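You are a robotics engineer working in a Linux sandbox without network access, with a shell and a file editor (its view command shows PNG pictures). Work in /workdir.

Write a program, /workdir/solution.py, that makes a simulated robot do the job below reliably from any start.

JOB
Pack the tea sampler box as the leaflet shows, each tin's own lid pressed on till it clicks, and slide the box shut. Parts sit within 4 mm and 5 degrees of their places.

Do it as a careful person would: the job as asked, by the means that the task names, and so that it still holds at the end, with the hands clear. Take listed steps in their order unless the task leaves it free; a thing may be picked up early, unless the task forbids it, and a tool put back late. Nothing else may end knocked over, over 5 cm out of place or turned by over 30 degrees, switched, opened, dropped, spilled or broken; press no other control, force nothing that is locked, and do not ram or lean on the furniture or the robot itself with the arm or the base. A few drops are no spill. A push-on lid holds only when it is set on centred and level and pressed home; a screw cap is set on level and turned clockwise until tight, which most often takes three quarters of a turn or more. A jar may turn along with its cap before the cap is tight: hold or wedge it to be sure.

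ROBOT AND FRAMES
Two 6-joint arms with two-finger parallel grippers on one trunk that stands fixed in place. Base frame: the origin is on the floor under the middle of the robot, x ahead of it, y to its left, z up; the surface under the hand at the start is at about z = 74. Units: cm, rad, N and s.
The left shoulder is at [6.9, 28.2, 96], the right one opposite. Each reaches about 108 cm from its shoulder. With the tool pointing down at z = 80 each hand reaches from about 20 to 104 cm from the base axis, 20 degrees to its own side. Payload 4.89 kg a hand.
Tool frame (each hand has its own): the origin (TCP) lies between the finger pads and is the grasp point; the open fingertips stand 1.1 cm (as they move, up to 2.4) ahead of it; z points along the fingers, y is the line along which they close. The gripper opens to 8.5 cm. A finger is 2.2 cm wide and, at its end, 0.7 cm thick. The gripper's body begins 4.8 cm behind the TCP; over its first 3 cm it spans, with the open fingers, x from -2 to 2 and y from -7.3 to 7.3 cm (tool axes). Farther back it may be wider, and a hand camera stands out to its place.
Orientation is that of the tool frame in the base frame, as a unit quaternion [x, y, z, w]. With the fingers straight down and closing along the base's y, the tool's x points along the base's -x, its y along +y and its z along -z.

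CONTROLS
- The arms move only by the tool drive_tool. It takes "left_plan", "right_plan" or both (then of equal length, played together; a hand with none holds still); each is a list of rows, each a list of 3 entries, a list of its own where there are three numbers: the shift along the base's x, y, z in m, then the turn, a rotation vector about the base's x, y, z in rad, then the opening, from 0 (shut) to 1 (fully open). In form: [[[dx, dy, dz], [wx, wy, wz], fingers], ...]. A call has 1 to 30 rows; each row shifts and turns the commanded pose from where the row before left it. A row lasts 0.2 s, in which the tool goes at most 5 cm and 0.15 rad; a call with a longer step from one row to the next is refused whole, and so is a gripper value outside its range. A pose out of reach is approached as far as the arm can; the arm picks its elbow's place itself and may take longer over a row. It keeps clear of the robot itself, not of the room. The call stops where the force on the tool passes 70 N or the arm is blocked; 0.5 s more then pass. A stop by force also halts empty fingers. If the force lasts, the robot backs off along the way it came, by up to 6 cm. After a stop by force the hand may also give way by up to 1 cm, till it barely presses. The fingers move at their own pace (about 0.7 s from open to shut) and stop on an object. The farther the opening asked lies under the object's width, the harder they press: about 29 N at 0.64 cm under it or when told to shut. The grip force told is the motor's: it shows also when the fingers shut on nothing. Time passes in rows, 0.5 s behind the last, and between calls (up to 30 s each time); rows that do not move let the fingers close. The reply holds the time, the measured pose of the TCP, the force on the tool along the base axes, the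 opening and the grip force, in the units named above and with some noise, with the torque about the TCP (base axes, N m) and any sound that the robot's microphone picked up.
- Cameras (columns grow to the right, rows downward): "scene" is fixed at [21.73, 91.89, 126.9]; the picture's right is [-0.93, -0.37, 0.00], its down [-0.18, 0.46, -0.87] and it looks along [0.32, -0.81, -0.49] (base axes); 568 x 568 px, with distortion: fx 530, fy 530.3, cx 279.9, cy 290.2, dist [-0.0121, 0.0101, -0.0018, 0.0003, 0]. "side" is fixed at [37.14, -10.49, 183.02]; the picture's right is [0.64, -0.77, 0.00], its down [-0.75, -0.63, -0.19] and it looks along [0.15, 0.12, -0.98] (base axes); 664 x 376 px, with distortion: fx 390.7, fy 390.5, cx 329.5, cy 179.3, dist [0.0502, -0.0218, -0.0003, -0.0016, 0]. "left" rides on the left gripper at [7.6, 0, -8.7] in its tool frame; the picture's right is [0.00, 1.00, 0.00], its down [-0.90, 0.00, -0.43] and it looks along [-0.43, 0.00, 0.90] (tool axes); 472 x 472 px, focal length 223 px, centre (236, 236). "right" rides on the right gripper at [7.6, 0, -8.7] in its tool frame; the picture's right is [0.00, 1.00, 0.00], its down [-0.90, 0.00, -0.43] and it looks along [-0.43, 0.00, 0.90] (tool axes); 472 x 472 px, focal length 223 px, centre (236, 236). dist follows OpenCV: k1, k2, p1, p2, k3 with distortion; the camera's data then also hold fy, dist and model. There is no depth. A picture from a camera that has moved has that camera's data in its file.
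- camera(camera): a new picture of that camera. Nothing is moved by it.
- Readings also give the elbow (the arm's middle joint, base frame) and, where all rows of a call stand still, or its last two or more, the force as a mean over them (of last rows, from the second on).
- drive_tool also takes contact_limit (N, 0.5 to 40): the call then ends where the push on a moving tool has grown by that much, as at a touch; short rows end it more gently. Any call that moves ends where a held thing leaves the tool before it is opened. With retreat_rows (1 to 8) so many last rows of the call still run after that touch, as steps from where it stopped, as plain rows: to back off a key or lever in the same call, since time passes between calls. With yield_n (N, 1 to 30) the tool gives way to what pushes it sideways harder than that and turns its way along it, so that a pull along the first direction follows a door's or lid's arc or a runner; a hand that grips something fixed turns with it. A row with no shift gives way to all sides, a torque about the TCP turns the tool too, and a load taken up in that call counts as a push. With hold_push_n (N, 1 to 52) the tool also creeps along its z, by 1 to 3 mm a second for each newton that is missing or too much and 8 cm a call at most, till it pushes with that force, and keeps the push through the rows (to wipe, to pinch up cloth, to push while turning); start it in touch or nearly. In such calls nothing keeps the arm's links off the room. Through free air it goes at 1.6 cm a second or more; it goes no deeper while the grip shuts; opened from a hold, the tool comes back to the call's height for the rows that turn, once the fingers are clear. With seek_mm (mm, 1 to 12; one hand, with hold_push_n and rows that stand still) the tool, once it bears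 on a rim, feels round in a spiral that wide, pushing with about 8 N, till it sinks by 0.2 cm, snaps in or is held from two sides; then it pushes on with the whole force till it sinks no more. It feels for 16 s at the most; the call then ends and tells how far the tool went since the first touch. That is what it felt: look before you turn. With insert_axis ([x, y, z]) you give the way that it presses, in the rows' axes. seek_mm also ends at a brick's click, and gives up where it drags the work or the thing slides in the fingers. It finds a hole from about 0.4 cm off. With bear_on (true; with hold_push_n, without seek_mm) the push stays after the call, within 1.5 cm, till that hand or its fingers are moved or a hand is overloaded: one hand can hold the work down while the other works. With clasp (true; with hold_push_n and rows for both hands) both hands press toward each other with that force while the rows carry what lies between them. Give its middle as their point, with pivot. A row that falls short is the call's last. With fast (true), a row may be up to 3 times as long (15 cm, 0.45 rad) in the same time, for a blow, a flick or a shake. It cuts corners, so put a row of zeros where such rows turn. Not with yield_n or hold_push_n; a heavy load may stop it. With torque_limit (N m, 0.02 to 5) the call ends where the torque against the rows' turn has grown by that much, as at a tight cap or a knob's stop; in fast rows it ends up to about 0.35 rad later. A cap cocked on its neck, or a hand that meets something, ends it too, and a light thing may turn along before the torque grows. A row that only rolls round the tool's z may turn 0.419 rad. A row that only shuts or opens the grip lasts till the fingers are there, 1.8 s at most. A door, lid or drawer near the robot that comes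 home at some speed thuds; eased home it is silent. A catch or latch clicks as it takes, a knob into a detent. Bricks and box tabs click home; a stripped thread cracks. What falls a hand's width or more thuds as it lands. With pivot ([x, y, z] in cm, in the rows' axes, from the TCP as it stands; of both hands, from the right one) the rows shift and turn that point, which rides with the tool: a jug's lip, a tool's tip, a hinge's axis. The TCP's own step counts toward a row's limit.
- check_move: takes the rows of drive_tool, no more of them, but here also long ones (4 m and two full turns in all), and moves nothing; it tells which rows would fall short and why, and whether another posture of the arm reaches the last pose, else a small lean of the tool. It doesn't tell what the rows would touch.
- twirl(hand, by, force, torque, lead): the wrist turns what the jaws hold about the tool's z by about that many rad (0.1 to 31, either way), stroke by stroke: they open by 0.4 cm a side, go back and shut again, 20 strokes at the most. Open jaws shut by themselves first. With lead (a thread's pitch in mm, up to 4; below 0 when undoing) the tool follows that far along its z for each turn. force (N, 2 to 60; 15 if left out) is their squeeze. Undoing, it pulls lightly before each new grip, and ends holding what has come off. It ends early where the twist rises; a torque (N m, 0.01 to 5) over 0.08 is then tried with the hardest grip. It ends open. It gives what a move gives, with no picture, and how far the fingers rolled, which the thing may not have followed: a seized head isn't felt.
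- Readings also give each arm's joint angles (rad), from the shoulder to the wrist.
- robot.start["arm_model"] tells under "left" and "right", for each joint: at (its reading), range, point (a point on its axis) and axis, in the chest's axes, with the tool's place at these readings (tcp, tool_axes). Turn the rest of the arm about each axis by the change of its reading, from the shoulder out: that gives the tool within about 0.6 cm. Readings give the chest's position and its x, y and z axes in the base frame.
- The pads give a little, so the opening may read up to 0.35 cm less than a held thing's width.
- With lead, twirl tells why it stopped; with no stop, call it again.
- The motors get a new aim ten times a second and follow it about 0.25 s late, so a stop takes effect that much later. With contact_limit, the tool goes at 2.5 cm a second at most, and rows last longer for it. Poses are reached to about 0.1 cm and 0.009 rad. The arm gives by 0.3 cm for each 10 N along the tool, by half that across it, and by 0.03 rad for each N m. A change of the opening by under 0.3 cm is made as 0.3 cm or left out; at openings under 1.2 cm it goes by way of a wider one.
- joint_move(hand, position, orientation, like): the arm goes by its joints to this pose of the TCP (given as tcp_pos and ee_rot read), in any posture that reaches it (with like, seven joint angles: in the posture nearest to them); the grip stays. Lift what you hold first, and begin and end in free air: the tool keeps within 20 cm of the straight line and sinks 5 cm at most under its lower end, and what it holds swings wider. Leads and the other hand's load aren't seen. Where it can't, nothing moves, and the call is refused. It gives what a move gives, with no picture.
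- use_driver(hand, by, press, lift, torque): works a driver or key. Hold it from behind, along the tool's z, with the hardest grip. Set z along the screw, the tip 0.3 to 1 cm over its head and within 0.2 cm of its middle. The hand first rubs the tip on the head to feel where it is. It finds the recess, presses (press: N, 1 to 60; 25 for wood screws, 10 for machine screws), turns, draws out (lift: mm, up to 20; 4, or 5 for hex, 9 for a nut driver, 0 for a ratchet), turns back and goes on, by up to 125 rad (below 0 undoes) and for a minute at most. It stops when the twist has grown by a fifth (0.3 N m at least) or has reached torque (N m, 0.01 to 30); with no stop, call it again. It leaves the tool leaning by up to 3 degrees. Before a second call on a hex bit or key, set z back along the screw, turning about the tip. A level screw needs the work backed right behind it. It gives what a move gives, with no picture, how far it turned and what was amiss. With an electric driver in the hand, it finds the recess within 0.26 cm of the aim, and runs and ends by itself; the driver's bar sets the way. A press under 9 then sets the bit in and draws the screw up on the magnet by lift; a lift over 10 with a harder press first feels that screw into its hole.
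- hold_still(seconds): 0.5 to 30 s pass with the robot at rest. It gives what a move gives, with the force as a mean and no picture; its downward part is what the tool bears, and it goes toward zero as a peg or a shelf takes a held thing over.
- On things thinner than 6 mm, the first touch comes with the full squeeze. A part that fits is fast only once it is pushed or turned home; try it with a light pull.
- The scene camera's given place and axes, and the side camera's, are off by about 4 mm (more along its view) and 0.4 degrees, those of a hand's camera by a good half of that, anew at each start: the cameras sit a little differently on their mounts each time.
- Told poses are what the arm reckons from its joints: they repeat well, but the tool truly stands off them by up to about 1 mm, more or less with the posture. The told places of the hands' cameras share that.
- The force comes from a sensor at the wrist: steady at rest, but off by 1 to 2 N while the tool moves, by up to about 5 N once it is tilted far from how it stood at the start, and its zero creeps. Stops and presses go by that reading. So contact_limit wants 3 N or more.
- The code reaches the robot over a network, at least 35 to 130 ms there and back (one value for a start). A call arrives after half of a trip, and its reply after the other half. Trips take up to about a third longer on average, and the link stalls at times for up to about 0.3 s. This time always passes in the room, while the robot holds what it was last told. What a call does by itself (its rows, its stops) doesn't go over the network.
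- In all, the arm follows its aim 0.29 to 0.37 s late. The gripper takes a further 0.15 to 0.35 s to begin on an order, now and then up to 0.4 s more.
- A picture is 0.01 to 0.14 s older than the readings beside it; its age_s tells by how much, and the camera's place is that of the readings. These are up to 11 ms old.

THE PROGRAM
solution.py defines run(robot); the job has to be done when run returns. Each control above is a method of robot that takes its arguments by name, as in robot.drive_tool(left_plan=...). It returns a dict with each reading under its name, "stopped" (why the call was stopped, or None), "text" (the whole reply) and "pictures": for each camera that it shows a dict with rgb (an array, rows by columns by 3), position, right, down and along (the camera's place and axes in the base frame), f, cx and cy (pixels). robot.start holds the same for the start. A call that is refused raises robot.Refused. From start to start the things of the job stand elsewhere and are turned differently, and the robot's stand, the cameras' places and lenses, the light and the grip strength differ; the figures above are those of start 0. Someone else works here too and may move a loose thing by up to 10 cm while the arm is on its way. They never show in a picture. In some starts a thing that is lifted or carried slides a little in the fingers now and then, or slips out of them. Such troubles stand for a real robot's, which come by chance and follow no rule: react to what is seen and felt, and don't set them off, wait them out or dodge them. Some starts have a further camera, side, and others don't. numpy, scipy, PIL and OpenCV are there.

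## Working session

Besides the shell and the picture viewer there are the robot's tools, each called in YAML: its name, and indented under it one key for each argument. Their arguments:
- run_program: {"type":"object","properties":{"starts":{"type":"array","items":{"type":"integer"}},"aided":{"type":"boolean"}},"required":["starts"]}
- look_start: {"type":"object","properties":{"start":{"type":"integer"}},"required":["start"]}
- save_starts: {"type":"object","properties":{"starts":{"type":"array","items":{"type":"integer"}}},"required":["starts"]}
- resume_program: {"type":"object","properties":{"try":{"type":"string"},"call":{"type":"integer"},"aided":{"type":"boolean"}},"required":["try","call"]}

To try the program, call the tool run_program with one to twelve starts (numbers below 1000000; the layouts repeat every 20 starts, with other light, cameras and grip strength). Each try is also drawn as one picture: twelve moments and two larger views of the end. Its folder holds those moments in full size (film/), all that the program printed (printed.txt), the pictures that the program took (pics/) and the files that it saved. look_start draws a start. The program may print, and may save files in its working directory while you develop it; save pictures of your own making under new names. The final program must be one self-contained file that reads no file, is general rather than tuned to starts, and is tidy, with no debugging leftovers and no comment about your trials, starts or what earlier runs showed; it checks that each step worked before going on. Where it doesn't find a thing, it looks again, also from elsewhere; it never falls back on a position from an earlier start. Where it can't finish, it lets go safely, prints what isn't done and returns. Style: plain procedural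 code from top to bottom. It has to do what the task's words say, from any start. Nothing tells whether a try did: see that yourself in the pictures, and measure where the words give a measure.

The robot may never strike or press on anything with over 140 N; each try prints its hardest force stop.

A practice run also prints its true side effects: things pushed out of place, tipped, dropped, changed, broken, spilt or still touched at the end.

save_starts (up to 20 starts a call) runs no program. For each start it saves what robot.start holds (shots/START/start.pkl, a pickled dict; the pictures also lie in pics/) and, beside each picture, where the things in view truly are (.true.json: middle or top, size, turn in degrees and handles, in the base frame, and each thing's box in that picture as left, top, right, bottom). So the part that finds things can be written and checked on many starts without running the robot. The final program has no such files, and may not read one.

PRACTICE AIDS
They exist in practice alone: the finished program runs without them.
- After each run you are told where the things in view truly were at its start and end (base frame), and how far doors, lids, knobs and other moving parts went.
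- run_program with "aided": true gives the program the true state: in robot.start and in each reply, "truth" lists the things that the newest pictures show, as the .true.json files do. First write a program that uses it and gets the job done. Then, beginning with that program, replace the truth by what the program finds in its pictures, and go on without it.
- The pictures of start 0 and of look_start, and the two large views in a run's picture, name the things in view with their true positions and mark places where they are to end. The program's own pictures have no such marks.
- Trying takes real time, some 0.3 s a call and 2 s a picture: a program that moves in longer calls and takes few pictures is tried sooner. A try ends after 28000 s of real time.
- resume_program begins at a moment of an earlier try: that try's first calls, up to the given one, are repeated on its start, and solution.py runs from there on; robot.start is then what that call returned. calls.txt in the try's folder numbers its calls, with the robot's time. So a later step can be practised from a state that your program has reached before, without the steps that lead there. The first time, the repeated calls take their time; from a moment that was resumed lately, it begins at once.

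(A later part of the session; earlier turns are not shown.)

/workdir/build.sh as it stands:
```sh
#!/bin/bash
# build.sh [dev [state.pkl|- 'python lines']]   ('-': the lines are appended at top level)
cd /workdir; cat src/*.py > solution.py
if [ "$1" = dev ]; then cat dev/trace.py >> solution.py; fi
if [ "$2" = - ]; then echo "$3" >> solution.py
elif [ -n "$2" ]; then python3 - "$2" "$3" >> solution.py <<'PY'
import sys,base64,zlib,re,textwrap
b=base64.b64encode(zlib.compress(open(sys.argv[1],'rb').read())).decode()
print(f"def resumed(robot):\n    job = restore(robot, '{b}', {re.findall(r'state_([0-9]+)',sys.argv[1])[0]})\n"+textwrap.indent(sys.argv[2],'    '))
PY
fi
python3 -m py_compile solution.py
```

View /workdir/v/a.png

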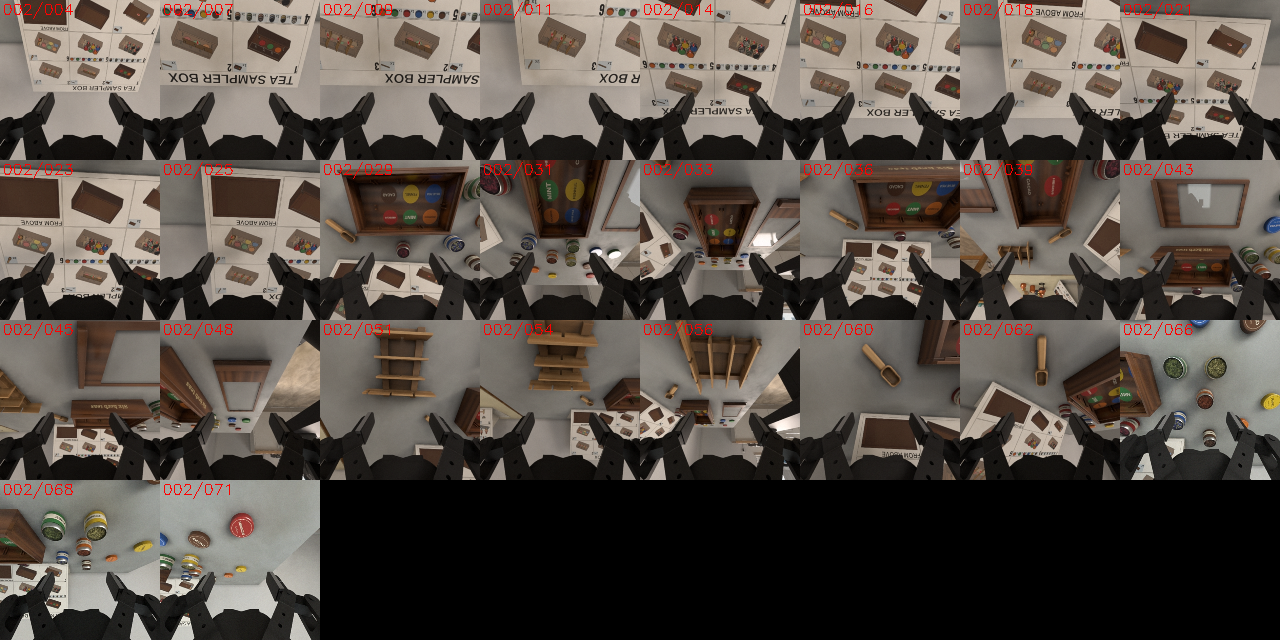

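```bash
cd /workdir && python3 - <<'E'
import cv2,numpy as np
ims=[cv2.resize(cv2.rotate(cv2.imread(f'runs/002_start0/pics/{n}_right.png')[:290],cv2.ROTATE_180),None,fx=1.5,fy=1.5,interpolation=cv2.INTER_CUBIC) for n in ('014','016','021','023')]
cv2.imwrite('v/a.png',np.uint8(np.clip(np.vstack([np.hstack(ims[:2]),np.hstack(ims[2:])])*1.3,0,255)))
E
```

```text
(no output)
```

View /workdir/v/a.png

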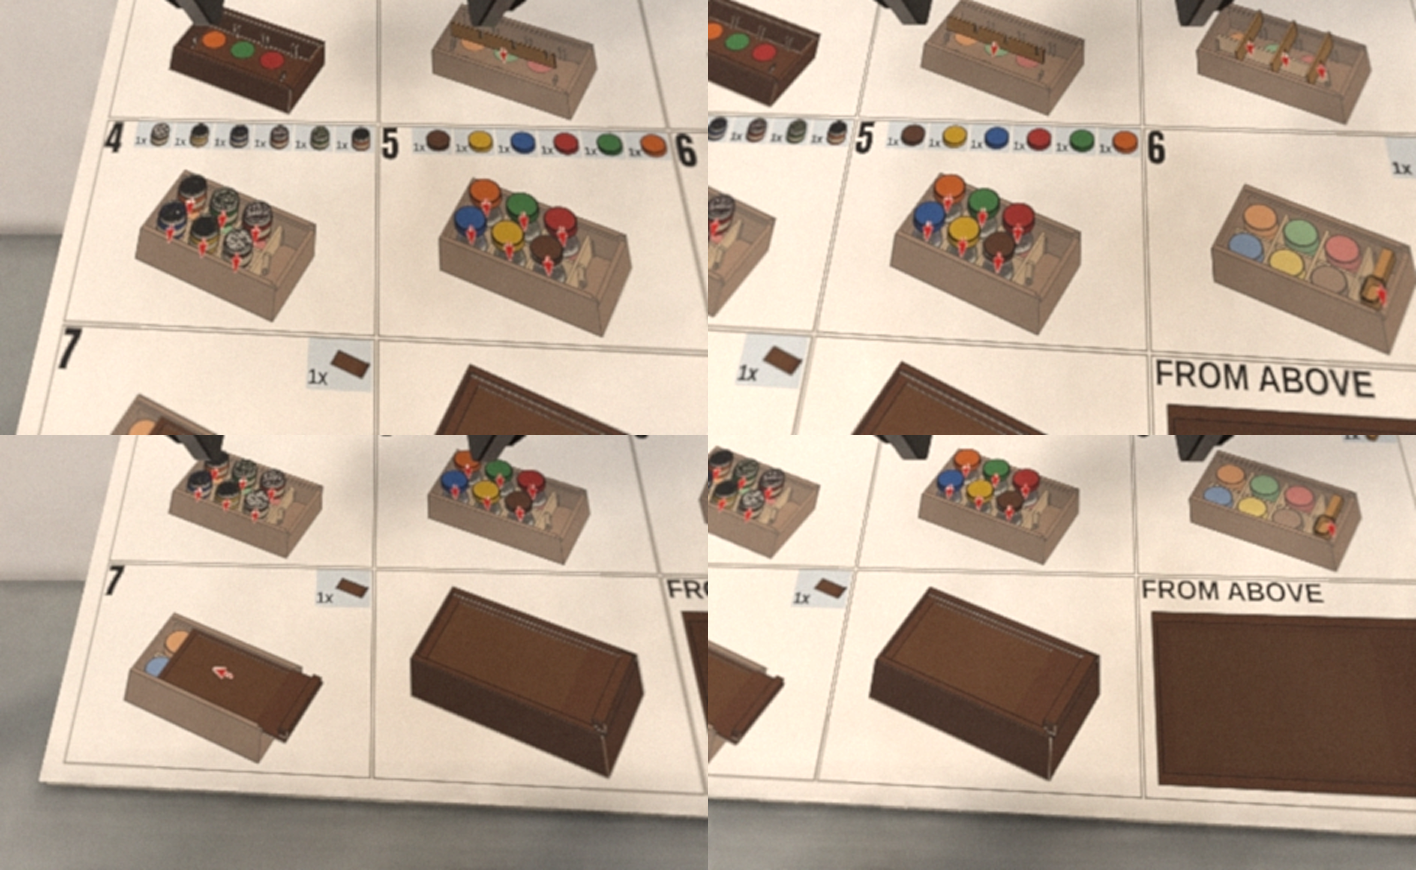

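run_program:
  starts: [112,113,114,115,116,117,118,119,121,127,125,126]

```text
start 112: the program ran to its end; ended at 874 s after 517 calls; force stops 0; side effects: none; picture: runs/066_start112/film.png
truly, at the start (base frame, cm): sampler box middle [61.4, 1.6, 77.1], turned -81.0 degrees; long divider middle [55.5, -33.1, 76.4], turned -89.0 degrees; short divider middle [43.5, -33.2, 76.4], turned -89.0 degrees; short divider middle [47.5, -33.2, 76.4], turned -89.0 degrees; short divider middle [51.5, -33.1, 76.4], turned -89.0 degrees; rooibos tin middle [55.1, 31.1, 75.9], turned -16.0 degrees; mint tin middle [83.1, 25.0, 75.9], turned -95.0 degrees; hibiscus tin middle [75.5, 11.0, 75.9], turned -105.0 degrees; blue pea tin middle [65.3, 21.5, 75.9], turned 73.0 degrees; fennel tin middle [53.3, 22.3, 75.9], turned 177.0 degrees; cacao tin middle [65.8, 31.1, 75.9], turned -125.0 degrees; caddy scoop middle [66.4, -25.5, 74.9], turned -23.0 degrees; sliding lid middle [44.6, -11.4, 74.9], turned -85.0 degrees; rooibos lid middle [50.5, 40.4, 74.6], turned 118.0 degrees; mint lid middle [46.2, 9.1, 74.6], turned -109.0 degrees; hibiscus lid middle [40.6, 36.8, 74.6], turned 177.0 degrees
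truly, at the end (base frame, cm): sampler box middle [61.2, 2.2, 77.1], turned -80.0 degrees; long divider middle [60.9, 3.9, 76.4], turned -80.0 degrees; short divider middle [62.3, -4.0, 76.4], turned 10.0 degrees; short divider middle [61.2, 1.7, 76.4], turned 10.0 degrees; short divider middle [60.2, 7.4, 76.4], turned 10.0 degrees; rooibos tin middle [62.7, 10.8, 76.5], turned 38.0 degrees; mint tin middle [63.7, 5.1, 76.5], turned -88.0 degrees; hibiscus tin middle [64.8, -0.8, 76.5], turned -94.0 degrees; blue pea tin middle [57.0, 9.8, 76.5], turned 41.0 degrees; fennel tin middle [58.0, 4.2, 76.5], turned -174.0 degrees; cacao tin middle [59.0, -1.7, 76.5], turned -115.0 degrees; caddy scoop middle [62.7, -6.9, 75.5], turned -82.0 degrees; sliding lid middle [61.2, 2.0, 80.1], turned -80.0 degrees; rooibos lid middle [62.7, 10.8, 78.2], turned 171.0 degrees; mint lid middle [63.7, 5.1, 78.2], turned -99.0 degrees; hibiscus lid middle [64.8, -0.8, 78.2], turned -173.0 degrees
The box is packed and shut.

start 113: the program ran to its end; ended at 1173 s after 730 calls; force stops 0; side effects: none; picture: runs/066_start113/film.png
truly, at the start (base frame, cm): sampler box middle [70.5, 5.3, 77.1], turned -92.0 degrees; long divider middle [65.5, -26.2, 76.4], turned -89.0 degrees; short divider middle [53.5, -26.4, 76.4], turned -89.0 degrees; short divider middle [57.5, -26.3, 76.4], turned -89.0 degrees; short divider middle [61.5, -26.2, 76.4], turned -89.0 degrees; rooibos tin middle [70.1, 27.5, 75.9], turned -174.0 degrees; mint tin middle [85.0, 48.7, 75.9], turned -145.0 degrees; hibiscus tin middle [84.0, 36.1, 75.9], turned -70.0 degrees; blue pea tin middle [66.1, 37.7, 75.9], turned -96.0 degrees; fennel tin middle [81.6, 9.8,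 75.9], turned -79.0 degrees; cacao tin middle [51.0, 30.8, 75.9], turned -64.0 degrees; caddy scoop middle [81.1, -18.5, 74.9], turned 69.0 degrees; sliding lid middle [53.2, 1.4, 74.9], turned -89.0 degrees; rooibos lid middle [74.8, 36.2, 74.6], turned 69.0 degrees; mint lid middle [59.3, 22.3, 74.6], turned -154.0 degrees; hibiscus lid middle [55.0, 44.7, 74.6], turned 50.0 degrees
truly, at the end (base frame, cm): sampler box middle [70.6, 5.6, 77.1], turned -92.0 degrees; long divider middle [70.6, 7.3, 76.4], turned -92.0 degrees; short divider middle [70.4, -0.7, 76.4], turned 178.0 degrees; short divider middle [70.5, 5.1, 76.4], turned 179.0 degrees; short divider middle [70.7, 10.9, 76.4], turned -1.0 degrees; rooibos tin middle [73.7, 13.7, 76.5], turned -95.0 degrees; mint tin middle [73.6, 7.8, 76.5], turned -148.0 degrees; hibiscus tin middle [73.5, 2.0, 76.5], turned -70.0 degrees; blue pea tin middle [68.0, 13.7, 76.5], turned -143.0 degrees; fennel tin middle [67.8, 7.9, 76.5], turned -82.0 degrees; cacao tin middle [67.8, 2.1, 76.5], turned -65.0 degrees; caddy scoop middle [70.4, -3.7, 75.5], turned -91.0 degrees; sliding lid middle [70.5, 5.4, 80.1], turned -92.0 degrees; rooibos lid middle [73.7, 13.7, 78.2], turned 113.0 degrees; mint lid middle [73.6, 7.8, 78.2], turned -155.0 degrees; hibiscus lid middle [73.5, 2.0, 78.2], turned 46.0 degrees
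Trying again: the first short divider slipped out of the fingers.
Trying again: the rooibos tin slipped out of the fingers.
The box is packed and shut.

start 114: the program ran to its end; ended at 1008 s after 636 calls; force stops 0; side effects: none; picture: runs/066_start114/film.png
truly, at the start (base frame, cm): sampler box middle [61.6, -10.9, 77.1], turned -85.0 degrees; long divider middle [55.0, -39.0, 76.4], turned -81.0 degrees; short divider middle [43.2, -40.9, 76.4], turned -81.0 degrees; short divider middle [47.1, -40.3, 76.4], turned -81.0 degrees; short divider middle [51.1, -39.6, 76.4], turned -81.0 degrees; rooibos tin middle [70.2, 10.7, 75.9], turned 72.0 degrees; mint tin middle [49.7, 19.4, 75.9], turned 9.0 degrees; hibiscus tin middle [51.7, 6.4, 75.9], turned 111.0 degrees; blue pea tin middle [66.7, 33.0, 75.9], turned -137.0 degrees; fennel tin middle [48.2, 28.5, 75.9], turned -6.0 degrees; cacao tin middle [61.3, 9.4, 75.9], turned -162.0 degrees; caddy scoop middle [56.4, -26.7, 74.9], turned -87.0 degrees; sliding lid middle [45.6, -10.0, 74.9], turned 88.0 degrees; rooibos lid middle [47.0, 39.6, 74.6], turned -73.0 degrees; mint lid middle [43.6, 7.5, 74.6], turned -90.0 degrees; hibiscus lid middle [41.0, 20.4, 74.6], turned 128.0 degrees
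truly, at the end (base frame, cm): sampler box middle [61.8, -10.4, 77.1], turned -86.0 degrees; long divider middle [61.7, -8.7, 76.4], turned -86.0 degrees; short divider middle [62.2, -16.7, 76.4], turned 4.0 degrees; short divider middle [61.8, -10.9, 76.4], turned 4.0 degrees; short divider middle [61.4, -5.0, 76.4], turned 4.0 degrees; rooibos tin middle [64.2, -2.0, 76.5], turned 92.0 degrees; mint tin middle [64.8, -7.8, 76.5], turned 13.0 degrees; hibiscus tin middle [64.9, -13.6, 76.5], turned 120.0 degrees; blue pea tin middle [58.3, -2.3, 76.5], turned -175.0 degrees; fennel tin middle [58.9, -8.3, 76.5], turned -5.0 degrees; cacao tin middle [59.3, -14.1, 76.5], turned -158.0 degrees; caddy scoop middle [62.6, -19.6, 75.5], turned -86.0 degrees; sliding lid middle [61.9, -10.5, 80.1], turned -86.0 degrees; rooibos lid middle [64.2, -2.0, 78.2], turned -26.0 degrees; mint lid middle [64.8, -7.8, 78.2], turned -78.0 degrees; hibiscus lid middle [64.9, -13.6, 78.2], turned 132.0 degrees
Trying again: the fingers missed the mint cap.
Trying again: the sliding lid slipped out of the fingers.
The box is packed and shut.

start 115: the program ran to its end; ended at 996 s after 615 calls; force stops 0; side effects: none; picture: runs/066_start115/film.png
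truly, at the start (base frame, cm): sampler box middle [65.0, -12.0, 77.1], turned -86.0 degrees; long divider middle [63.6, -42.5, 76.4], turned -105.0 degrees; short divider middle [52.0, -39.4, 76.4], turned -105.0 degrees; short divider middle [55.9, -40.4, 76.4], turned -105.0 degrees; short divider middle [59.8, -41.4, 76.4], turned -105.0 degrees; rooibos tin middle [78.4, 13.8, 75.9], turned -129.0 degrees; mint tin middle [58.7, 14.5, 75.9], turned -112.0 degrees; hibiscus tin middle [70.0, 11.3, 75.9], turned -112.0 degrees; blue pea tin middle [66.5, 26.1, 75.9], turned 99.0 degrees; fennel tin middle [84.6, 24.3, 75.9], turned -127.0 degrees; cacao tin middle [79.8, -0.5, 75.9], turned -59.0 degrees; caddy scoop middle [70.7, -33.0, 74.9], turned 14.0 degrees; sliding lid middle [49.2, -15.3, 74.9], turned 87.0 degrees; rooibos lid middle [57.6, 29.0, 74.6], turned 83.0 degrees; mint lid middle [51.9, 4.6, 74.6], turned -57.0 degrees; hibiscus lid middle [50.2, 19.2, 74.6], turned 65.0 degrees
truly, at the end (base frame, cm): sampler box middle [64.9, -11.8, 77.1], turned -86.0 degrees; long divider middle [64.7, -10.1, 76.4], turned -86.0 degrees; short divider middle [65.3, -18.1, 76.4], turned -176.0 degrees; short divider middle [64.9, -12.3, 76.4], turned -176.0 degrees; short divider middle [64.5, -6.5, 76.4], turned -176.0 degrees; rooibos tin middle [67.3, -3.6, 76.5], turned -83.0 degrees; mint tin middle [67.8, -9.4, 76.5], turned -110.0 degrees; hibiscus tin middle [68.2, -15.2, 76.5], turned -108.0 degrees; blue pea tin middle [61.6, -3.8, 76.5], turned 60.0 degrees; fennel tin middle [61.9, -9.8, 76.5], turned -104.0 degrees; cacao tin middle [62.5, -15.6, 76.5], turned -58.0 degrees; caddy scoop middle [65.6, -21.1, 75.5], turned -85.0 degrees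; sliding lid middle [64.8, -12.0, 80.1], turned -86.0 degrees; rooibos lid middle [67.3, -3.6, 78.2], turned 63.0 degrees; mint lid middle [67.8, -9.4, 78.2], turned -52.0 degrees; hibiscus lid middle [68.2, -15.2, 78.2], turned 69.0 degrees
Trying again: the fennel tin slipped out of the fingers.
Trying again: the fingers missed the rooibos cap.
The box is packed and shut.

start 116: the program ran to its end; ended at 812 s after 509 calls; force stops 0; side effects: none; picture: runs/066_start116/film.png
truly, at the start (base frame, cm): sampler box middle [60.1, 3.7, 77.1], turned -90.0 degrees; long divider middle [52.2, -22.7, 76.4], turned -81.0 degrees; short divider middle [40.4, -24.5, 76.4], turned -81.0 degrees; short divider middle [44.3, -23.9, 76.4], turned -81.0 degrees; short divider middle [48.3, -23.2, 76.4], turned -81.0 degrees; rooibos tin middle [62.7, 34.6, 75.9], turned -51.0 degrees; mint tin middle [77.1, 34.2, 75.9], turned -53.0 degrees; hibiscus tin middle [76.4, 43.9, 75.9], turned -64.0 degrees; blue pea tin middle [53.5, 44.6, 75.9], turned -91.0 degrees; fennel tin middle [57.9, 52.5, 75.9], turned -119.0 degrees; cacao tin middle [62.7, 26.2, 75.9], turned -73.0 degrees; caddy scoop middle [63.6, -20.6, 74.9], turned 113.0 degrees; sliding lid middle [42.0, 5.0, 74.9], turned -90.0 degrees; rooibos lid middle [49.2, 51.3, 74.6], turned 175.0 degrees; mint lid middle [41.3, 23.2, 74.6], turned -6.0 degrees; hibiscus lid middle [40.4, 40.8, 74.6], turned -160.0 degrees
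truly, at the end (base frame, cm): sampler box middle [60.0, 4.1, 77.1], turned -90.0 degrees; long divider middle [60.0, 5.7, 76.4], turned -90.0 degrees; short divider middle [60.1, -2.2, 76.4], turned 0.0 degrees; short divider middle [60.1, 3.6, 76.4], turned 0.0 degrees; short divider middle [60.0, 9.3, 76.4], turned 0.0 degrees; rooibos tin middle [62.9, 12.5, 76.5], turned -7.0 degrees; mint tin middle [62.9, 6.6, 76.5], turned -53.0 degrees; hibiscus tin middle [62.9, 0.6, 76.5], turned -63.0 degrees; blue pea tin middle [57.1, 12.5, 76.5], turned -133.0 degrees; fennel tin middle [57.3, 6.6, 76.5], turned -117.0 degrees; cacao tin middle [57.2, 0.6, 76.5], turned -73.0 degrees; caddy scoop middle [60.1, -5.2, 75.5], turned -89.0 degrees; sliding lid middle [60.0, 3.9, 80.1], turned -90.0 degrees; rooibos lid middle [62.9, 12.5, 78.2], turned -141.0 degrees; mint lid middle [62.9, 6.6, 78.2], turned -5.0 degrees; hibiscus lid middle [62.9, 0.6, 78.2], turned -158.0 degrees
The box is packed and shut.

start 117: the program ran to its end; ended at 1069 s after 694 calls; force stops 0; side effects: none; picture: runs/066_start117/film.png
truly, at the start (base frame, cm): sampler box middle [61.4, 5.9, 77.1], turned -89.0 degrees; long divider middle [47.8, -31.9, 76.4], turned -95.0 degrees; short divider middle [35.9, -30.7, 76.4], turned -95.0 degrees; short divider middle [39.9, -31.1, 76.4], turned -95.0 degrees; short divider middle [43.8, -31.4, 76.4], turned -95.0 degrees; rooibos tin middle [45.8, 42.7, 75.9], turned 165.0 degrees; mint tin middle [36.9, 30.7, 75.9], turned 37.0 degrees; hibiscus tin middle [66.7, 45.8, 75.9], turned 147.0 degrees; blue pea tin middle [54.5, 32.7, 75.9], turned -110.0 degrees; fennel tin middle [55.4, 24.8, 75.9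], turned 175.0 degrees; cacao tin middle [47.3, 24.8, 75.9], turned 54.0 degrees; caddy scoop middle [48.9, -18.7, 74.9], turned -74.0 degrees; sliding lid middle [39.4, 3.5, 74.9], turned -23.0 degrees; rooibos lid middle [57.3, 44.0, 74.6], turned 107.0 degrees; mint lid middle [37.0, 21.9, 74.6], turned 109.0 degrees; hibiscus lid middle [30.0, 50.7, 74.6], turned 79.0 degrees
truly, at the end (base frame, cm): sampler box middle [61.5, 6.3, 77.1], turned -89.0 degrees; long divider middle [61.4, 8.1, 76.4], turned -89.0 degrees; short divider middle [61.5, 0.0, 76.4], turned -179.0 degrees; short divider middle [61.4, 5.8, 76.4], turned -179.0 degrees; short divider middle [61.4, 11.7, 76.4], turned -179.0 degrees; rooibos tin middle [64.5, 14.8, 76.5], turned -155.0 degrees; mint tin middle [64.5, 9.0, 76.5], turned 39.0 degrees; blue pea tin middle [58.6, 14.4, 76.5], turned 117.0 degrees; fennel tin middle [58.7, 8.8, 76.5], turned 173.0 degrees; cacao tin middle [58.7, 2.9, 76.5], turned 55.0 degrees; caddy scoop middle [61.6, -2.9, 75.5], turned -90.0 degrees; sliding lid middle [61.4, 6.1, 80.1], turned -89.0 degrees; rooibos lid middle [64.5, 14.8, 78.2], turned 147.0 degrees; mint lid middle [64.5, 9.0, 78.2], turned -142.0 degrees; hibiscus lid middle [64.4, 3.0, 78.2], turned 79.0 degrees; blue pea lid middle [58.6, 14.4, 78.2], turned 24.0 degrees
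Trying again: the rooibos tin slipped out of the fingers.
Trying again: the rooibos tin slipped out of the fingers.
Trying again: the fingers missed the mint cap.
The box is packed and shut.

start 118: the program ran to its end; ended at 1108 s after 765 calls; force stops 0; side effects: none; picture: runs/066_start118/film.png
truly, at the start (base frame, cm): sampler box middle [57.3, -5.9, 77.1], turned 91.0 degrees; long divider middle [49.4, -35.5, 76.4], turned -90.0 degrees; short divider middle [37.4, -35.4, 76.4], turned -90.0 degrees; short divider middle [41.4, -35.4, 76.4], turned -90.0 degrees; short divider middle [45.4, -35.4, 76.4], turned -90.0 degrees; rooibos tin middle [49.5, 19.6, 75.9], turned -74.0 degrees; mint tin middle [83.7, 20.5, 75.9], turned 1.0 degrees; hibiscus tin middle [52.9, 38.5, 75.9], turned -84.0 degrees; blue pea tin middle [69.6, 4.5, 75.9], turned 114.0 degrees; fennel tin middle [37.4, 16.6, 75.9], turned -173.0 degrees; cacao tin middle [61.3, 18.0, 75.9], turned 163.0 degrees; caddy scoop middle [63.7, -26.3, 74.9], turned 81.0 degrees; sliding lid middle [39.5, -13.9, 74.9], turned 83.0 degrees; rooibos lid middle [54.5, 10.6, 74.6], turned -103.0 degrees; mint lid middle [35.5, 3.0, 74.6], turned -169.0 degrees; hibiscus lid middle [60.2, 28.5, 74.6], turned -106.0 degrees
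truly, at the end (base frame, cm): sampler box middle [57.2, -6.3, 77.1], turned 91.0 degrees; long divider middle [57.2, -8.0, 76.4], turned 91.0 degrees; short divider middle [57.1, -0.1, 76.4], turned 1.0 degrees; short divider middle [57.1, -5.8, 76.4], turned 1.0 degrees; short divider middle [57.2, -11.6, 76.4], turned 1.0 degrees; rooibos tin middle [54.4, -14.6, 76.5], turned -30.0 degrees; mint tin middle [54.4, -8.8, 76.5], turned -27.0 degrees; hibiscus tin middle [54.3, -3.0, 76.5], turned -80.0 degrees; blue pea tin middle [60.2, -14.6, 76.5], turned 74.0 degrees; fennel tin middle [60.2, -8.7, 76.5], turned -170.0 degrees; cacao tin middle [60.0, -2.9, 76.5], turned 165.0 degrees; caddy scoop middle [57.1, 3.0, 75.5], turned 91.0 degrees; sliding lid middle [57.1, -6.1, 80.1], turned 91.0 degrees; rooibos lid middle [54.4, -14.6, 78.2], turned 18.0 degrees; mint lid middle [54.4, -8.8, 78.2], turned -79.0 degrees; hibiscus lid middle [54.3, -3.0, 78.2], turned -104.0 degrees
Trying again: the mint tin slipped out of the fingers.
Trying again: the rooibos cap does not go in.
The box is packed and shut.

start 119: the program ran to its end; ended at 3005 s after 2110 calls; force stops 0; side effects: none; picture: runs/066_start119/film.png
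truly, at the start (base frame, cm): sampler box middle [67.3, 0.5, 77.1], turned -83.0 degrees; long divider middle [59.5, -27.4, 76.4], turned -115.0 degrees; short divider middle [48.7, -22.1, 76.4], turned -115.0 degrees; short divider middle [52.3, -23.9, 76.4], turned -115.0 degrees; short divider middle [55.9, -25.6, 76.4], turned -115.0 degrees; rooibos tin middle [67.0, 27.3, 75.9], turned 12.0 degrees; mint tin middle [57.6, 28.5, 75.9], turned 58.0 degrees; hibiscus tin middle [54.0, 50.9, 75.9], turned -13.0 degrees; blue pea tin middle [69.1, 34.3, 75.9], turned -100.0 degrees; fennel tin middle [85.0, 21.1, 75.9], turned 57.0 degrees; cacao tin middle [48.4, 18.9, 75.9], turned -12.0 degrees; caddy scoop middle [70.8, -29.4, 74.9], turned -144.0 degrees; sliding lid middle [46.1, 0.1, 74.9], turned -97.0 degrees; rooibos lid middle [40.9, 45.2, 74.6], turned -68.0 degrees; mint lid middle [57.6, 40.2, 74.6], turned 113.0 degrees; hibiscus lid middle [45.5, 26.5, 74.6], turned 58.0 degrees
truly, at the end (base frame, cm): sampler box middle [67.3, 0.5, 77.1], turned -83.0 degrees; long divider middle [67.1, 2.2, 76.4], turned -83.0 degrees; short divider middle [68.1, -5.8, 76.4], turned -173.0 degrees; short divider middle [67.4, 0.1, 76.4], turned -173.0 degrees; short divider middle [66.6, 5.8, 76.4], turned -173.0 degrees; rooibos tin middle [69.2, 9.2, 76.5], turned 59.0 degrees; mint tin middle [69.8, 3.5, 76.5], turned 69.0 degrees; hibiscus tin middle [70.7, -2.5, 76.5], turned -2.0 degrees; blue pea tin middle [63.4, 8.2, 76.5], turned -135.0 degrees; fennel tin middle [64.2, 2.5, 76.5], turned 65.0 degrees; cacao tin middle [65.3, -3.6, 76.5], turned -1.0 degrees; caddy scoop middle [70.8, -29.4, 74.9], turned -144.0 degrees; sliding lid middle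 [46.1, 0.1, 74.9], turned -97.0 degrees; rooibos lid middle [69.2, 9.2, 78.2], turned -19.0 degrees; mint lid middle [69.8, 3.5, 78.2], turned 117.0 degrees; hibiscus lid middle [70.7, -2.5, 78.2], turned 64.0 degrees
Trying again: the cacao cap slipped out of the fingers.
Trying again: the cacao cap does not go in.
Trying again: the cacao cap does not go in.
Trying again: the cacao cap does not go in.
Trying again: the cacao cap does not go in.
Trying again: the cacao cap does not go in.
Trying again: the cacao cap is not seen in its place.
Trying again: the cacao cap is not seen in its place.
Trying again: the fingers missed the cacao cap.
Trying again: the cacao cap does not go in.
Trying again: the cacao cap does not go in.
Giving up: cannot pack the cacao cap.
Not packed: cacao cap, scoop, sliding lid.

start 121: the program ran to its end; ended at 1043 s after 619 calls; force stops 0; side effects: none; picture: runs/066_start121/film.png
truly, at the start (base frame, cm): sampler box middle [73.3, -10.3, 77.1], turned -14.0 degrees; long divider middle [66.0, -30.5, 76.4], turned -75.0 degrees; short divider middle [54.4, -33.6, 76.4], turned -75.0 degrees; short divider middle [58.3, -32.6, 76.4], turned -75.0 degrees; short divider middle [62.1, -31.5, 76.4], turned -75.0 degrees; rooibos tin middle [78.6, 4.5, 75.9], turned -28.0 degrees; mint tin middle [71.1, 37.4, 75.9], turned 148.0 degrees; hibiscus tin middle [68.6, 5.2, 75.9], turned 153.0 degrees; blue pea tin middle [93.8, 21.8, 75.9], turned 131.0 degrees; fennel tin middle [61.7, 26.0, 75.9], turned -144.0 degrees; cacao tin middle [83.5, 16.8, 75.9], turned -36.0 degrees; caddy scoop middle [81.0, -29.1, 74.9], turned -94.0 degrees; sliding lid middle [50.3, -7.9, 74.9], turned -85.0 degrees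; rooibos lid middle [49.9, 24.6, 74.6], turned 159.0 degrees; mint lid middle [75.9, 23.4, 74.6], turned -90.0 degrees; hibiscus lid middle [46.1, 15.1, 74.6], turned -159.0 degrees
truly, at the end (base frame, cm): sampler box middle [73.2, -10.0, 77.1], turned -74.0 degrees; long divider middle [72.7, -8.4, 76.4], turned -74.0 degrees; short divider middle [75.0, -16.1, 76.4], turned 16.0 degrees; short divider middle [73.4, -10.5, 76.4], turned 16.0 degrees; short divider middle [71.7, -4.9, 76.4], turned 16.0 degrees; rooibos tin middle [73.7, -1.5, 76.5], turned -148.0 degrees; mint tin middle [75.4, -7.0, 76.5], turned 168.0 degrees; hibiscus tin middle [77.1, -12.5, 76.5], turned 79.0 degrees; blue pea tin middle [68.3, -3.1, 76.5], turned -36.0 degrees; fennel tin middle [69.9, -8.5, 76.5], turned -128.0 degrees; cacao tin middle [71.5, -14.1, 76.5], turned -19.0 degrees; caddy scoop middle [75.9, -18.9, 75.5], turned -73.0 degrees; sliding lid middle [73.3, -10.2, 80.1], turned -74.0 degrees; rooibos lid middle [73.7, -1.5, 78.2], turned -142.0 degrees; mint lid middle [75.4, -7.0, 78.2], turned -74.0 degrees; hibiscus lid middle [77.1, -12.5, 78.2], turned -142.0 degrees
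Trying again: the blue pea tin slipped out of the fingers.
Trying again: the fennel cap slipped out of the fingers.
The box is packed and shut.

start 127: the program ran to its end; ended at 976 s after 621 calls; force stops 0; side effects: none; picture: runs/066_start127/film.png
truly, at the start (base frame, cm): sampler box middle [57.0, 0.1, 77.1], turned -73.0 degrees; long divider middle [43.4, -23.1, 76.4], turned -88.0 degrees; short divider middle [31.4, -23.4, 76.4], turned -88.0 degrees; short divider middle [35.4, -23.3, 76.4], turned -88.0 degrees; short divider middle [39.4, -23.2, 76.4], turned -88.0 degrees; rooibos tin middle [57.2, 23.8, 75.9], turned 67.0 degrees; mint tin middle [70.5, 19.7, 75.9], turned -165.0 degrees; hibiscus tin middle [33.4, 22.8, 75.9], turned 88.0 degrees; blue pea tin middle [49.2, 33.3, 75.9], turned -150.0 degrees; fennel tin middle [45.1, 22.2, 75.9], turned 9.0 degrees; cacao tin middle [64.1, 33.8, 75.9], turned 12.0 degrees; caddy scoop middle [61.0, -20.9, 74.9], turned -123.0 degrees; sliding lid middle [35.7, 5.3, 74.9], turned -104.0 degrees; rooibos lid middle [45.5, 45.9, 74.6], turned -100.0 degrees; mint lid middle [29.6, 37.4, 74.6], turned -15.0 degrees; hibiscus lid middle [33.4, 29.4, 74.6], turned -96.0 degrees
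truly, at the end (base frame, cm): sampler box middle [56.7, 0.5, 77.1], turned -78.0 degrees; long divider middle [56.4, 2.2, 76.4], turned -78.0 degrees; short divider middle [58.1, -5.6, 76.4], turned -168.0 degrees; short divider middle [56.8, 0.1, 76.4], turned -168.0 degrees; short divider middle [55.6, 5.7, 76.4], turned -168.0 degrees; rooibos tin middle [57.8, 9.3, 76.5], turned 119.0 degrees; mint tin middle [59.1, 3.5, 76.5], turned -97.0 degrees; hibiscus tin middle [60.4, -2.2, 76.5], turned 100.0 degrees; blue pea tin middle [52.1, 8.0, 76.5], turned 177.0 degrees; fennel tin middle [53.4, 2.3, 76.5], turned 22.0 degrees; caddy scoop middle [58.7, -8.4, 75.5], turned -79.0 degrees; sliding lid middle [56.8, 0.3, 80.1], turned -78.0 degrees; rooibos lid middle [57.8, 9.3, 78.2], turned -46.0 degrees; mint lid middle [59.1, 3.5, 78.2], turned -3.0 degrees; hibiscus lid middle [60.4, -2.2, 78.2], turned -86.0 degrees; blue pea lid middle [52.1, 8.0, 78.2], turned -177.0 degrees
Trying again: the fingers missed the mint tin.
The box is packed and shut.

start 125: the program ran to its end; ended at 803 s after 539 calls; force stops 0; side effects: none; picture: runs/066_start125/film.png
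truly, at the start (base frame, cm): sampler box middle [65.7, -8.0, 77.1], turned -89.0 degrees; long divider middle [57.4, -32.4, 76.4], turned -99.0 degrees; short divider middle [45.5, -30.4, 76.4], turned -99.0 degrees; short divider middle [49.5, -31.0, 76.4], turned -99.0 degrees; short divider middle [53.4, -31.7, 76.4], turned -99.0 degrees; rooibos tin middle [62.1, 23.5, 75.9], turned 134.0 degrees; mint tin middle [70.3, 39.2, 75.9], turned 7.0 degrees; hibiscus tin middle [63.7, 10.7, 75.9], turned -4.0 degrees; blue pea tin middle [51.5, 26.1, 75.9], turned -130.0 degrees; fennel tin middle [49.5, 17.3, 75.9], turned 47.0 degrees; cacao tin middle [92.9, 20.5, 75.9], turned -25.0 degrees; caddy scoop middle [78.3, -27.2, 74.9], turned -10.0 degrees; sliding lid middle [49.5, -8.8, 74.9], turned -81.0 degrees; rooibos lid middle [72.0, 26.4, 74.6], turned -153.0 degrees; mint lid middle [49.6, 8.7, 74.6], turned -28.0 degrees; hibiscus lid middle [59.0, 43.9, 74.6], turned 150.0 degrees
truly, at the end (base frame, cm): sampler box middle [65.8, -7.7, 77.1], turned -89.0 degrees; long divider middle [65.8, -6.0, 76.4], turned -89.0 degrees; short divider middle [65.9, -13.9, 76.4], turned -179.0 degrees; short divider middle [65.8, -8.1, 76.4], turned -179.0 degrees; short divider middle [65.7, -2.4, 76.4], turned -179.0 degrees; rooibos tin middle [68.7, 0.6, 76.5], turned 178.0 degrees; mint tin middle [68.8, -5.1, 76.5], turned 9.0 degrees; hibiscus tin middle [69.0, -11.1, 76.5], turned -7.0 degrees; blue pea tin middle [62.9, 0.5, 76.5], turned -176.0 degrees; fennel tin middle [63.1, -5.4, 76.5], turned 47.0 degrees; cacao tin middle [63.2, -11.2, 76.5], turned 21.0 degrees; caddy scoop middle [66.1, -17.0, 75.5], turned -89.0 degrees; sliding lid middle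 [65.8, -7.8, 80.1], turned -89.0 degrees; rooibos lid middle [68.7, 0.6, 78.2], turned -110.0 degrees; mint lid middle [68.8, -5.1, 78.2], turned -26.0 degrees; hibiscus lid middle [69.0, -11.1, 78.2], turned 152.0 degrees
The box is packed and shut.

start 126: the program ran to its end; ended at 1256 s after 798 calls; force stops 0; side effects: none; picture: runs/066_start126/film.png
truly, at the start (base frame, cm): sampler box middle [77.2, 4.7, 77.1], turned -91.0 degrees; long divider middle [65.8, -26.3, 76.4], turned -89.0 degrees; short divider middle [53.8, -26.4, 76.4], turned -89.0 degrees; short divider middle [57.8, -26.3, 76.4], turned -89.0 degrees; short divider middle [61.8, -26.3, 76.4], turned -89.0 degrees; rooibos tin middle [93.3, 48.7, 75.9], turned -110.0 degrees; mint tin middle [76.4, 32.7, 75.9], turned -173.0 degrees; hibiscus tin middle [49.4, 26.9, 75.9], turned -83.0 degrees; blue pea tin middle [67.7, 54.6, 75.9], turned 50.0 degrees; fennel tin middle [83.7, 38.0, 75.9], turned 20.0 degrees; cacao tin middle [60.8, 27.9, 75.9], turned 170.0 degrees; caddy scoop middle [77.0, -17.8, 74.9], turned -19.0 degrees; sliding lid middle [55.3, 0.7, 74.9], turned 80.0 degrees; rooibos lid middle [51.4, 35.3, 74.6], turned -106.0 degrees; mint lid middle [66.9, 41.9, 74.6], turned -151.0 degrees; hibiscus lid middle [58.5, 49.2, 74.6], turned 99.0 degrees
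truly, at the end (base frame, cm): sampler box middle [77.4, 5.1, 77.1], turned -91.0 degrees; long divider middle [77.5, 6.8, 76.4], turned -91.0 degrees; short divider middle [77.3, -1.2, 76.4], turned -1.0 degrees; short divider middle [77.5, 4.5, 76.4], turned 179.0 degrees; short divider middle [77.5, 10.4, 76.4], turned 179.0 degrees; rooibos tin middle [80.6, 13.2, 76.5], turned -75.0 degrees; mint tin middle [80.6, 7.3, 76.5], turned -172.0 degrees; hibiscus tin middle [80.4, 1.5, 76.5], turned -83.0 degrees; blue pea tin middle [74.9, 13.3, 76.5], turned 3.0 degrees; fennel tin middle [74.7, 7.5, 76.5], turned 20.0 degrees; cacao tin middle [74.7, 1.7, 76.5], turned 170.0 degrees; caddy scoop middle [77.3, -4.3, 75.5], turned -89.0 degrees; sliding lid middle [77.5, 4.9, 80.1], turned -91.0 degrees; rooibos lid middle [80.6, 13.2, 78.2], turned -63.0 degrees; mint lid middle [80.6, 7.3, 78.2], turned 165.0 degrees; hibiscus lid middle [80.4, 1.5, 78.2], turned 94.0 degrees
Trying again: the second short divider slipped out of the fingers.
Trying again: the second short divider slipped out of the fingers.
Trying again: the third short divider slipped out of the fingers.
Trying again: the fingers missed the mint cap.
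Trying again: the hibiscus cap slipped out of the fingers.
The box is packed and shut.
```

```bash
cd /workdir; cat dev/show.py; ls runs/066_start119/pics/*.png | sed 's/.*\///; s/_left.png/l/; s/_right.png/r/' | sort -n | awk '$1+0>400 && $1+0<800' | tr '\n' ' '; echo; ls runs/066_start118/pics/*.png | sed 's/.*\///; s/_left.png/l/; s/_right.png/r/' | sort -n | awk '$1+0>300 && $1+0<640' | tr '\n' ' '
```

```text
# show.py run call[,call...] [scale] : pictures with the fitted shapes
exec(open('/workdir/dev/off.py').read())
d=glob.glob(f'/workdir/runs/{sys.argv[1]}*')[0]; F=pickle.load(open(d+'/fits.pkl','rb')) if os.path.exists(d+'/fits.pkl') else []
sc=float(sys.argv[3]) if len(sys.argv)>3 else 1.5
crop=tuple(map(int,sys.argv[4].split(','))) if len(sys.argv)>4 else (66,40,406,380)
ims=[]
cams=[int(l.split()[0]) for l in open(d+'/calls.txt') if l.strip().endswith('camera')]
files=sorted((f for f in glob.glob(d+'/pics/*.png') if not os.path.basename(f).startswith('000')),key=lambda f:int(os.path.basename(f).split('_')[0]))
PIC=dict(zip(cams[::-1],files[::-1]))
for c in map(int,sys.argv[2].split(',')):
    f=PIC[c]; h=f[:-4].split('_')[-1]; p=json.load(open(f[:-4]+'.json')); p['rgb']=cv2.imread(f)[:,:,::-1]
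    L=[x for x in F if x[0]==c]; best={}
    for x in L:
        if x[2] in globals() and (x[2] not in best or x[5]>best[x[2]][5]): best[x[2]]=x
    job=blank_job(); job.told_mount[h]=L[0][8] if L else np.eye(4); job.mount[h]=L[0][7] if L else np.eye(4); job.now={h+'_gripper_width':L[0][6] if L else 8}
    job.robot=SimpleNamespace(camera=lambda camera:{'pictures':{h:p}}); v=take(job,h); v.rgb=p['rgb'].astype(np.float32)
    im=draw(job,v,[(globals()[k],x[4]) for k,x in best.items()],sc,crop); cv2.putText(im,str(c),(4,16),0,.55,(0,0,255),2); ims.append(im)
sheet(ims,min(len(ims),int(os.environ.get('COLS',3))))
407l 415l 424l 427l 435l 443l 453l 457l 464l 472l 475l 479l 482l 486r 489r 492r 495r 499l 502l 506l 509l 512l 515l 518l 521l 523l 533l 571l 606l 645l 684l 687l 690l 693l 697r 700r 703r 706r 710l 714l 717l 720l 723l 726l 729l 732l 734l 742l 777l 
305l 312l 316l 318l 325l 333l 336l 338l 347l 355l 358l 360l 369l 376l 379l 381l 390l 426l 463l 498l 541l 544l 547l 550l 555r 558r 561r 564r 568l 571l 574l 577l 580l 583l 587l 590l 592l 601l 610l 613l 620l 629l 638l 
```

```bash
cd /workdir && python3 - <<'E'
import cv2,numpy as np,glob
ims=[]
for r,ns in (('066_start119',(457,464,472,509,533,717)),('066_start118',(379,381,390,426,574,601))):
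    for n in ns:
        im=cv2.imread(glob.glob(f'runs/{r}/pics/{n}_*.png')[0])[90:350,106:366]; im=cv2.resize(im,None,fx=1.3,fy=1.3,interpolation=cv2.INTER_CUBIC); cv2.putText(im,r[-3:]+' '+str(n),(4,18),0,.6,(0,255,255),2); ims.append(im)
cv2.imwrite('v/a.png',np.vstack([np.hstack(ims[i:i+4]) for i in range(0,12,4)]))
E
```

```text
(no output)
```

View /workdir/v/a.png

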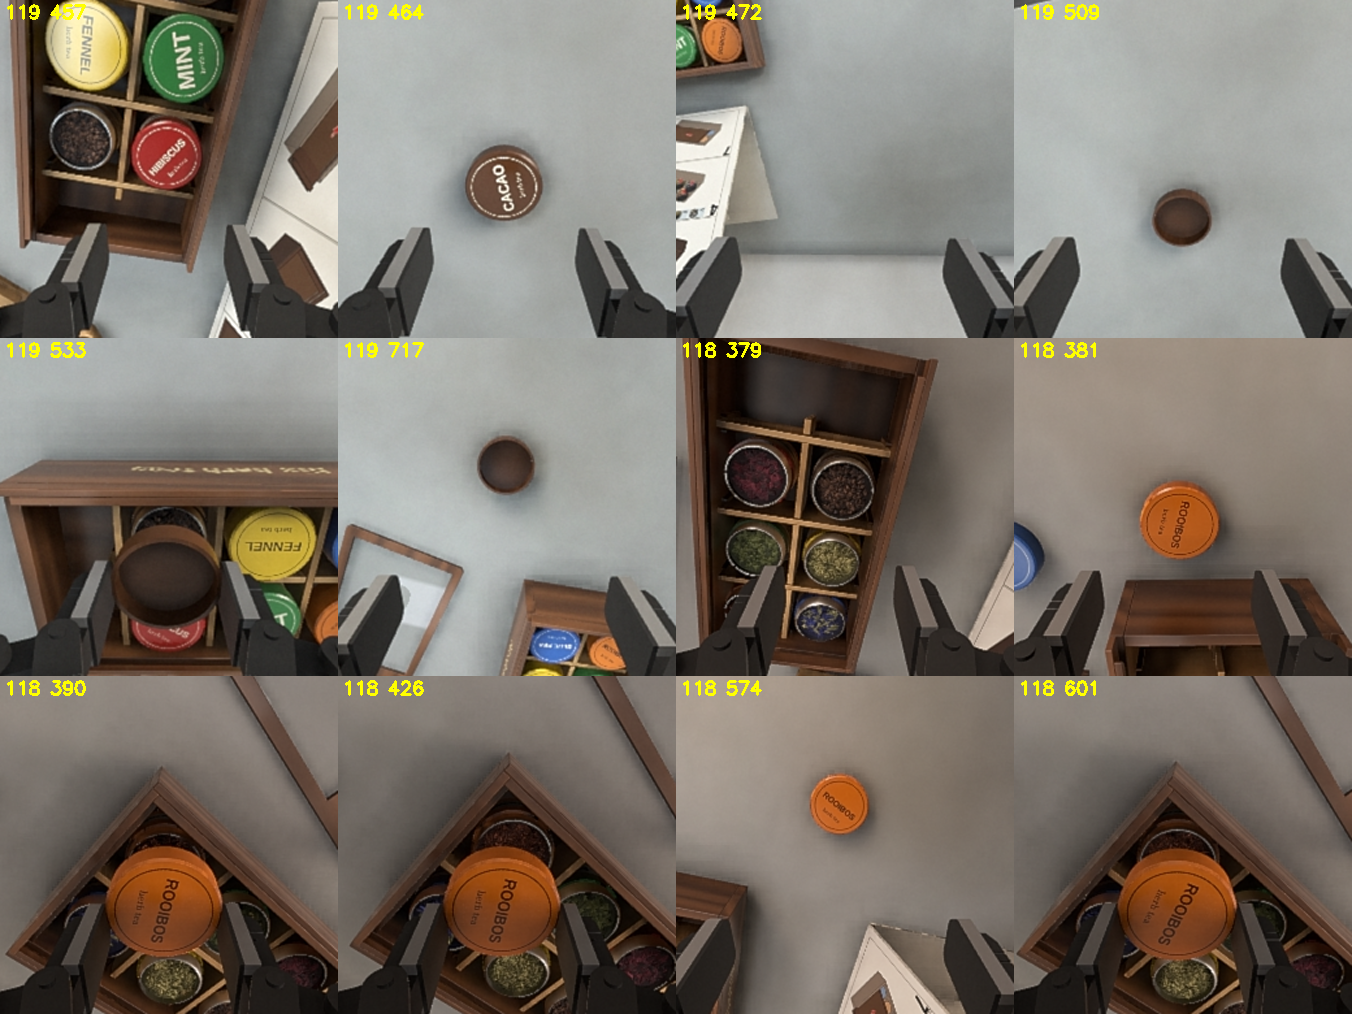

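```bash
cd /workdir && cp solution.py solution_clean_v1.py && ./build.sh dev - 'DEV.most=600' && cat dev/finds.py | head -60
```

```text
exec(open('/workdir/dev/off.py').read())
import time
def load_find(f):
    st,views,name,place=pickle.load(open(f,'rb')); job=SimpleNamespace(**st)
    for v in views: v.rgb=v.rgb.astype(np.float32)
    key='short divider' if 'short' in name else name.replace(' cap',' lid').replace('scoop','caddy scoop')
    c=[t for v in views for t in (getattr(v,'truth',None) or []) if t['name']==key]
    others=[apply(p,PARTS[n].middle)[:2] for n,p in job.loose.items() if p is not None and n!=name and 'short' in n] if 'short' in name else []
    c=[t for t in c if all(np.hypot(*(np.array(t['centre'][:2])-o))>1.0 for o in others)] or c
    t=min(c,key=lambda t:np.hypot(*(np.array(t['centre'][:2])-place[:2,3]))) if c else None
    return job,views,name,place,t
def find_files(pat): return sorted(glob.glob(f'/workdir/runs/{pat}*/find_*.pkl'),key=lambda f:(os.path.dirname(f),int(f.split('_')[-1][:-4])))
def tag(f): return f.split('/')[-2][:3]+'/'+f.split('/')[-2].split('start')[1]+'/'+f.split('_')[-1][:-4]
MID={'tin':(0,0,1.95),'lid':(0,0,.9)}
def errs(name,pose,t):
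    if pose is None or t is None: return None
    p=PARTS[name]; c=apply(pose,MID.get(p.kind,p.middle))
    return round(float(np.linalg.norm(c-t['centre'])),2), round(float(tilt_of(pose)-t.get('tilt',0)))
def tile(job,v,name,pose,point,text,half=None,size=260):
    half=half or {'long':110,'short':75,'lid':135,'scoop':65}.get(PARTS[name].kind,48)
    x,y=pixels(v,apply(inverse(eye(job,v)),point)).astype(int); x=int(np.clip(x,half,472-half)); y=int(np.clip(y,half,472-half))
    im=draw(job,v,[] if pose is None else [(PARTS[name].whole,pose)],size/2/half,(x-half,y-half,x+half,y+half))
    cv2.putText(im,text,(2,12),0,.42,(0,0,255),1); return im
```

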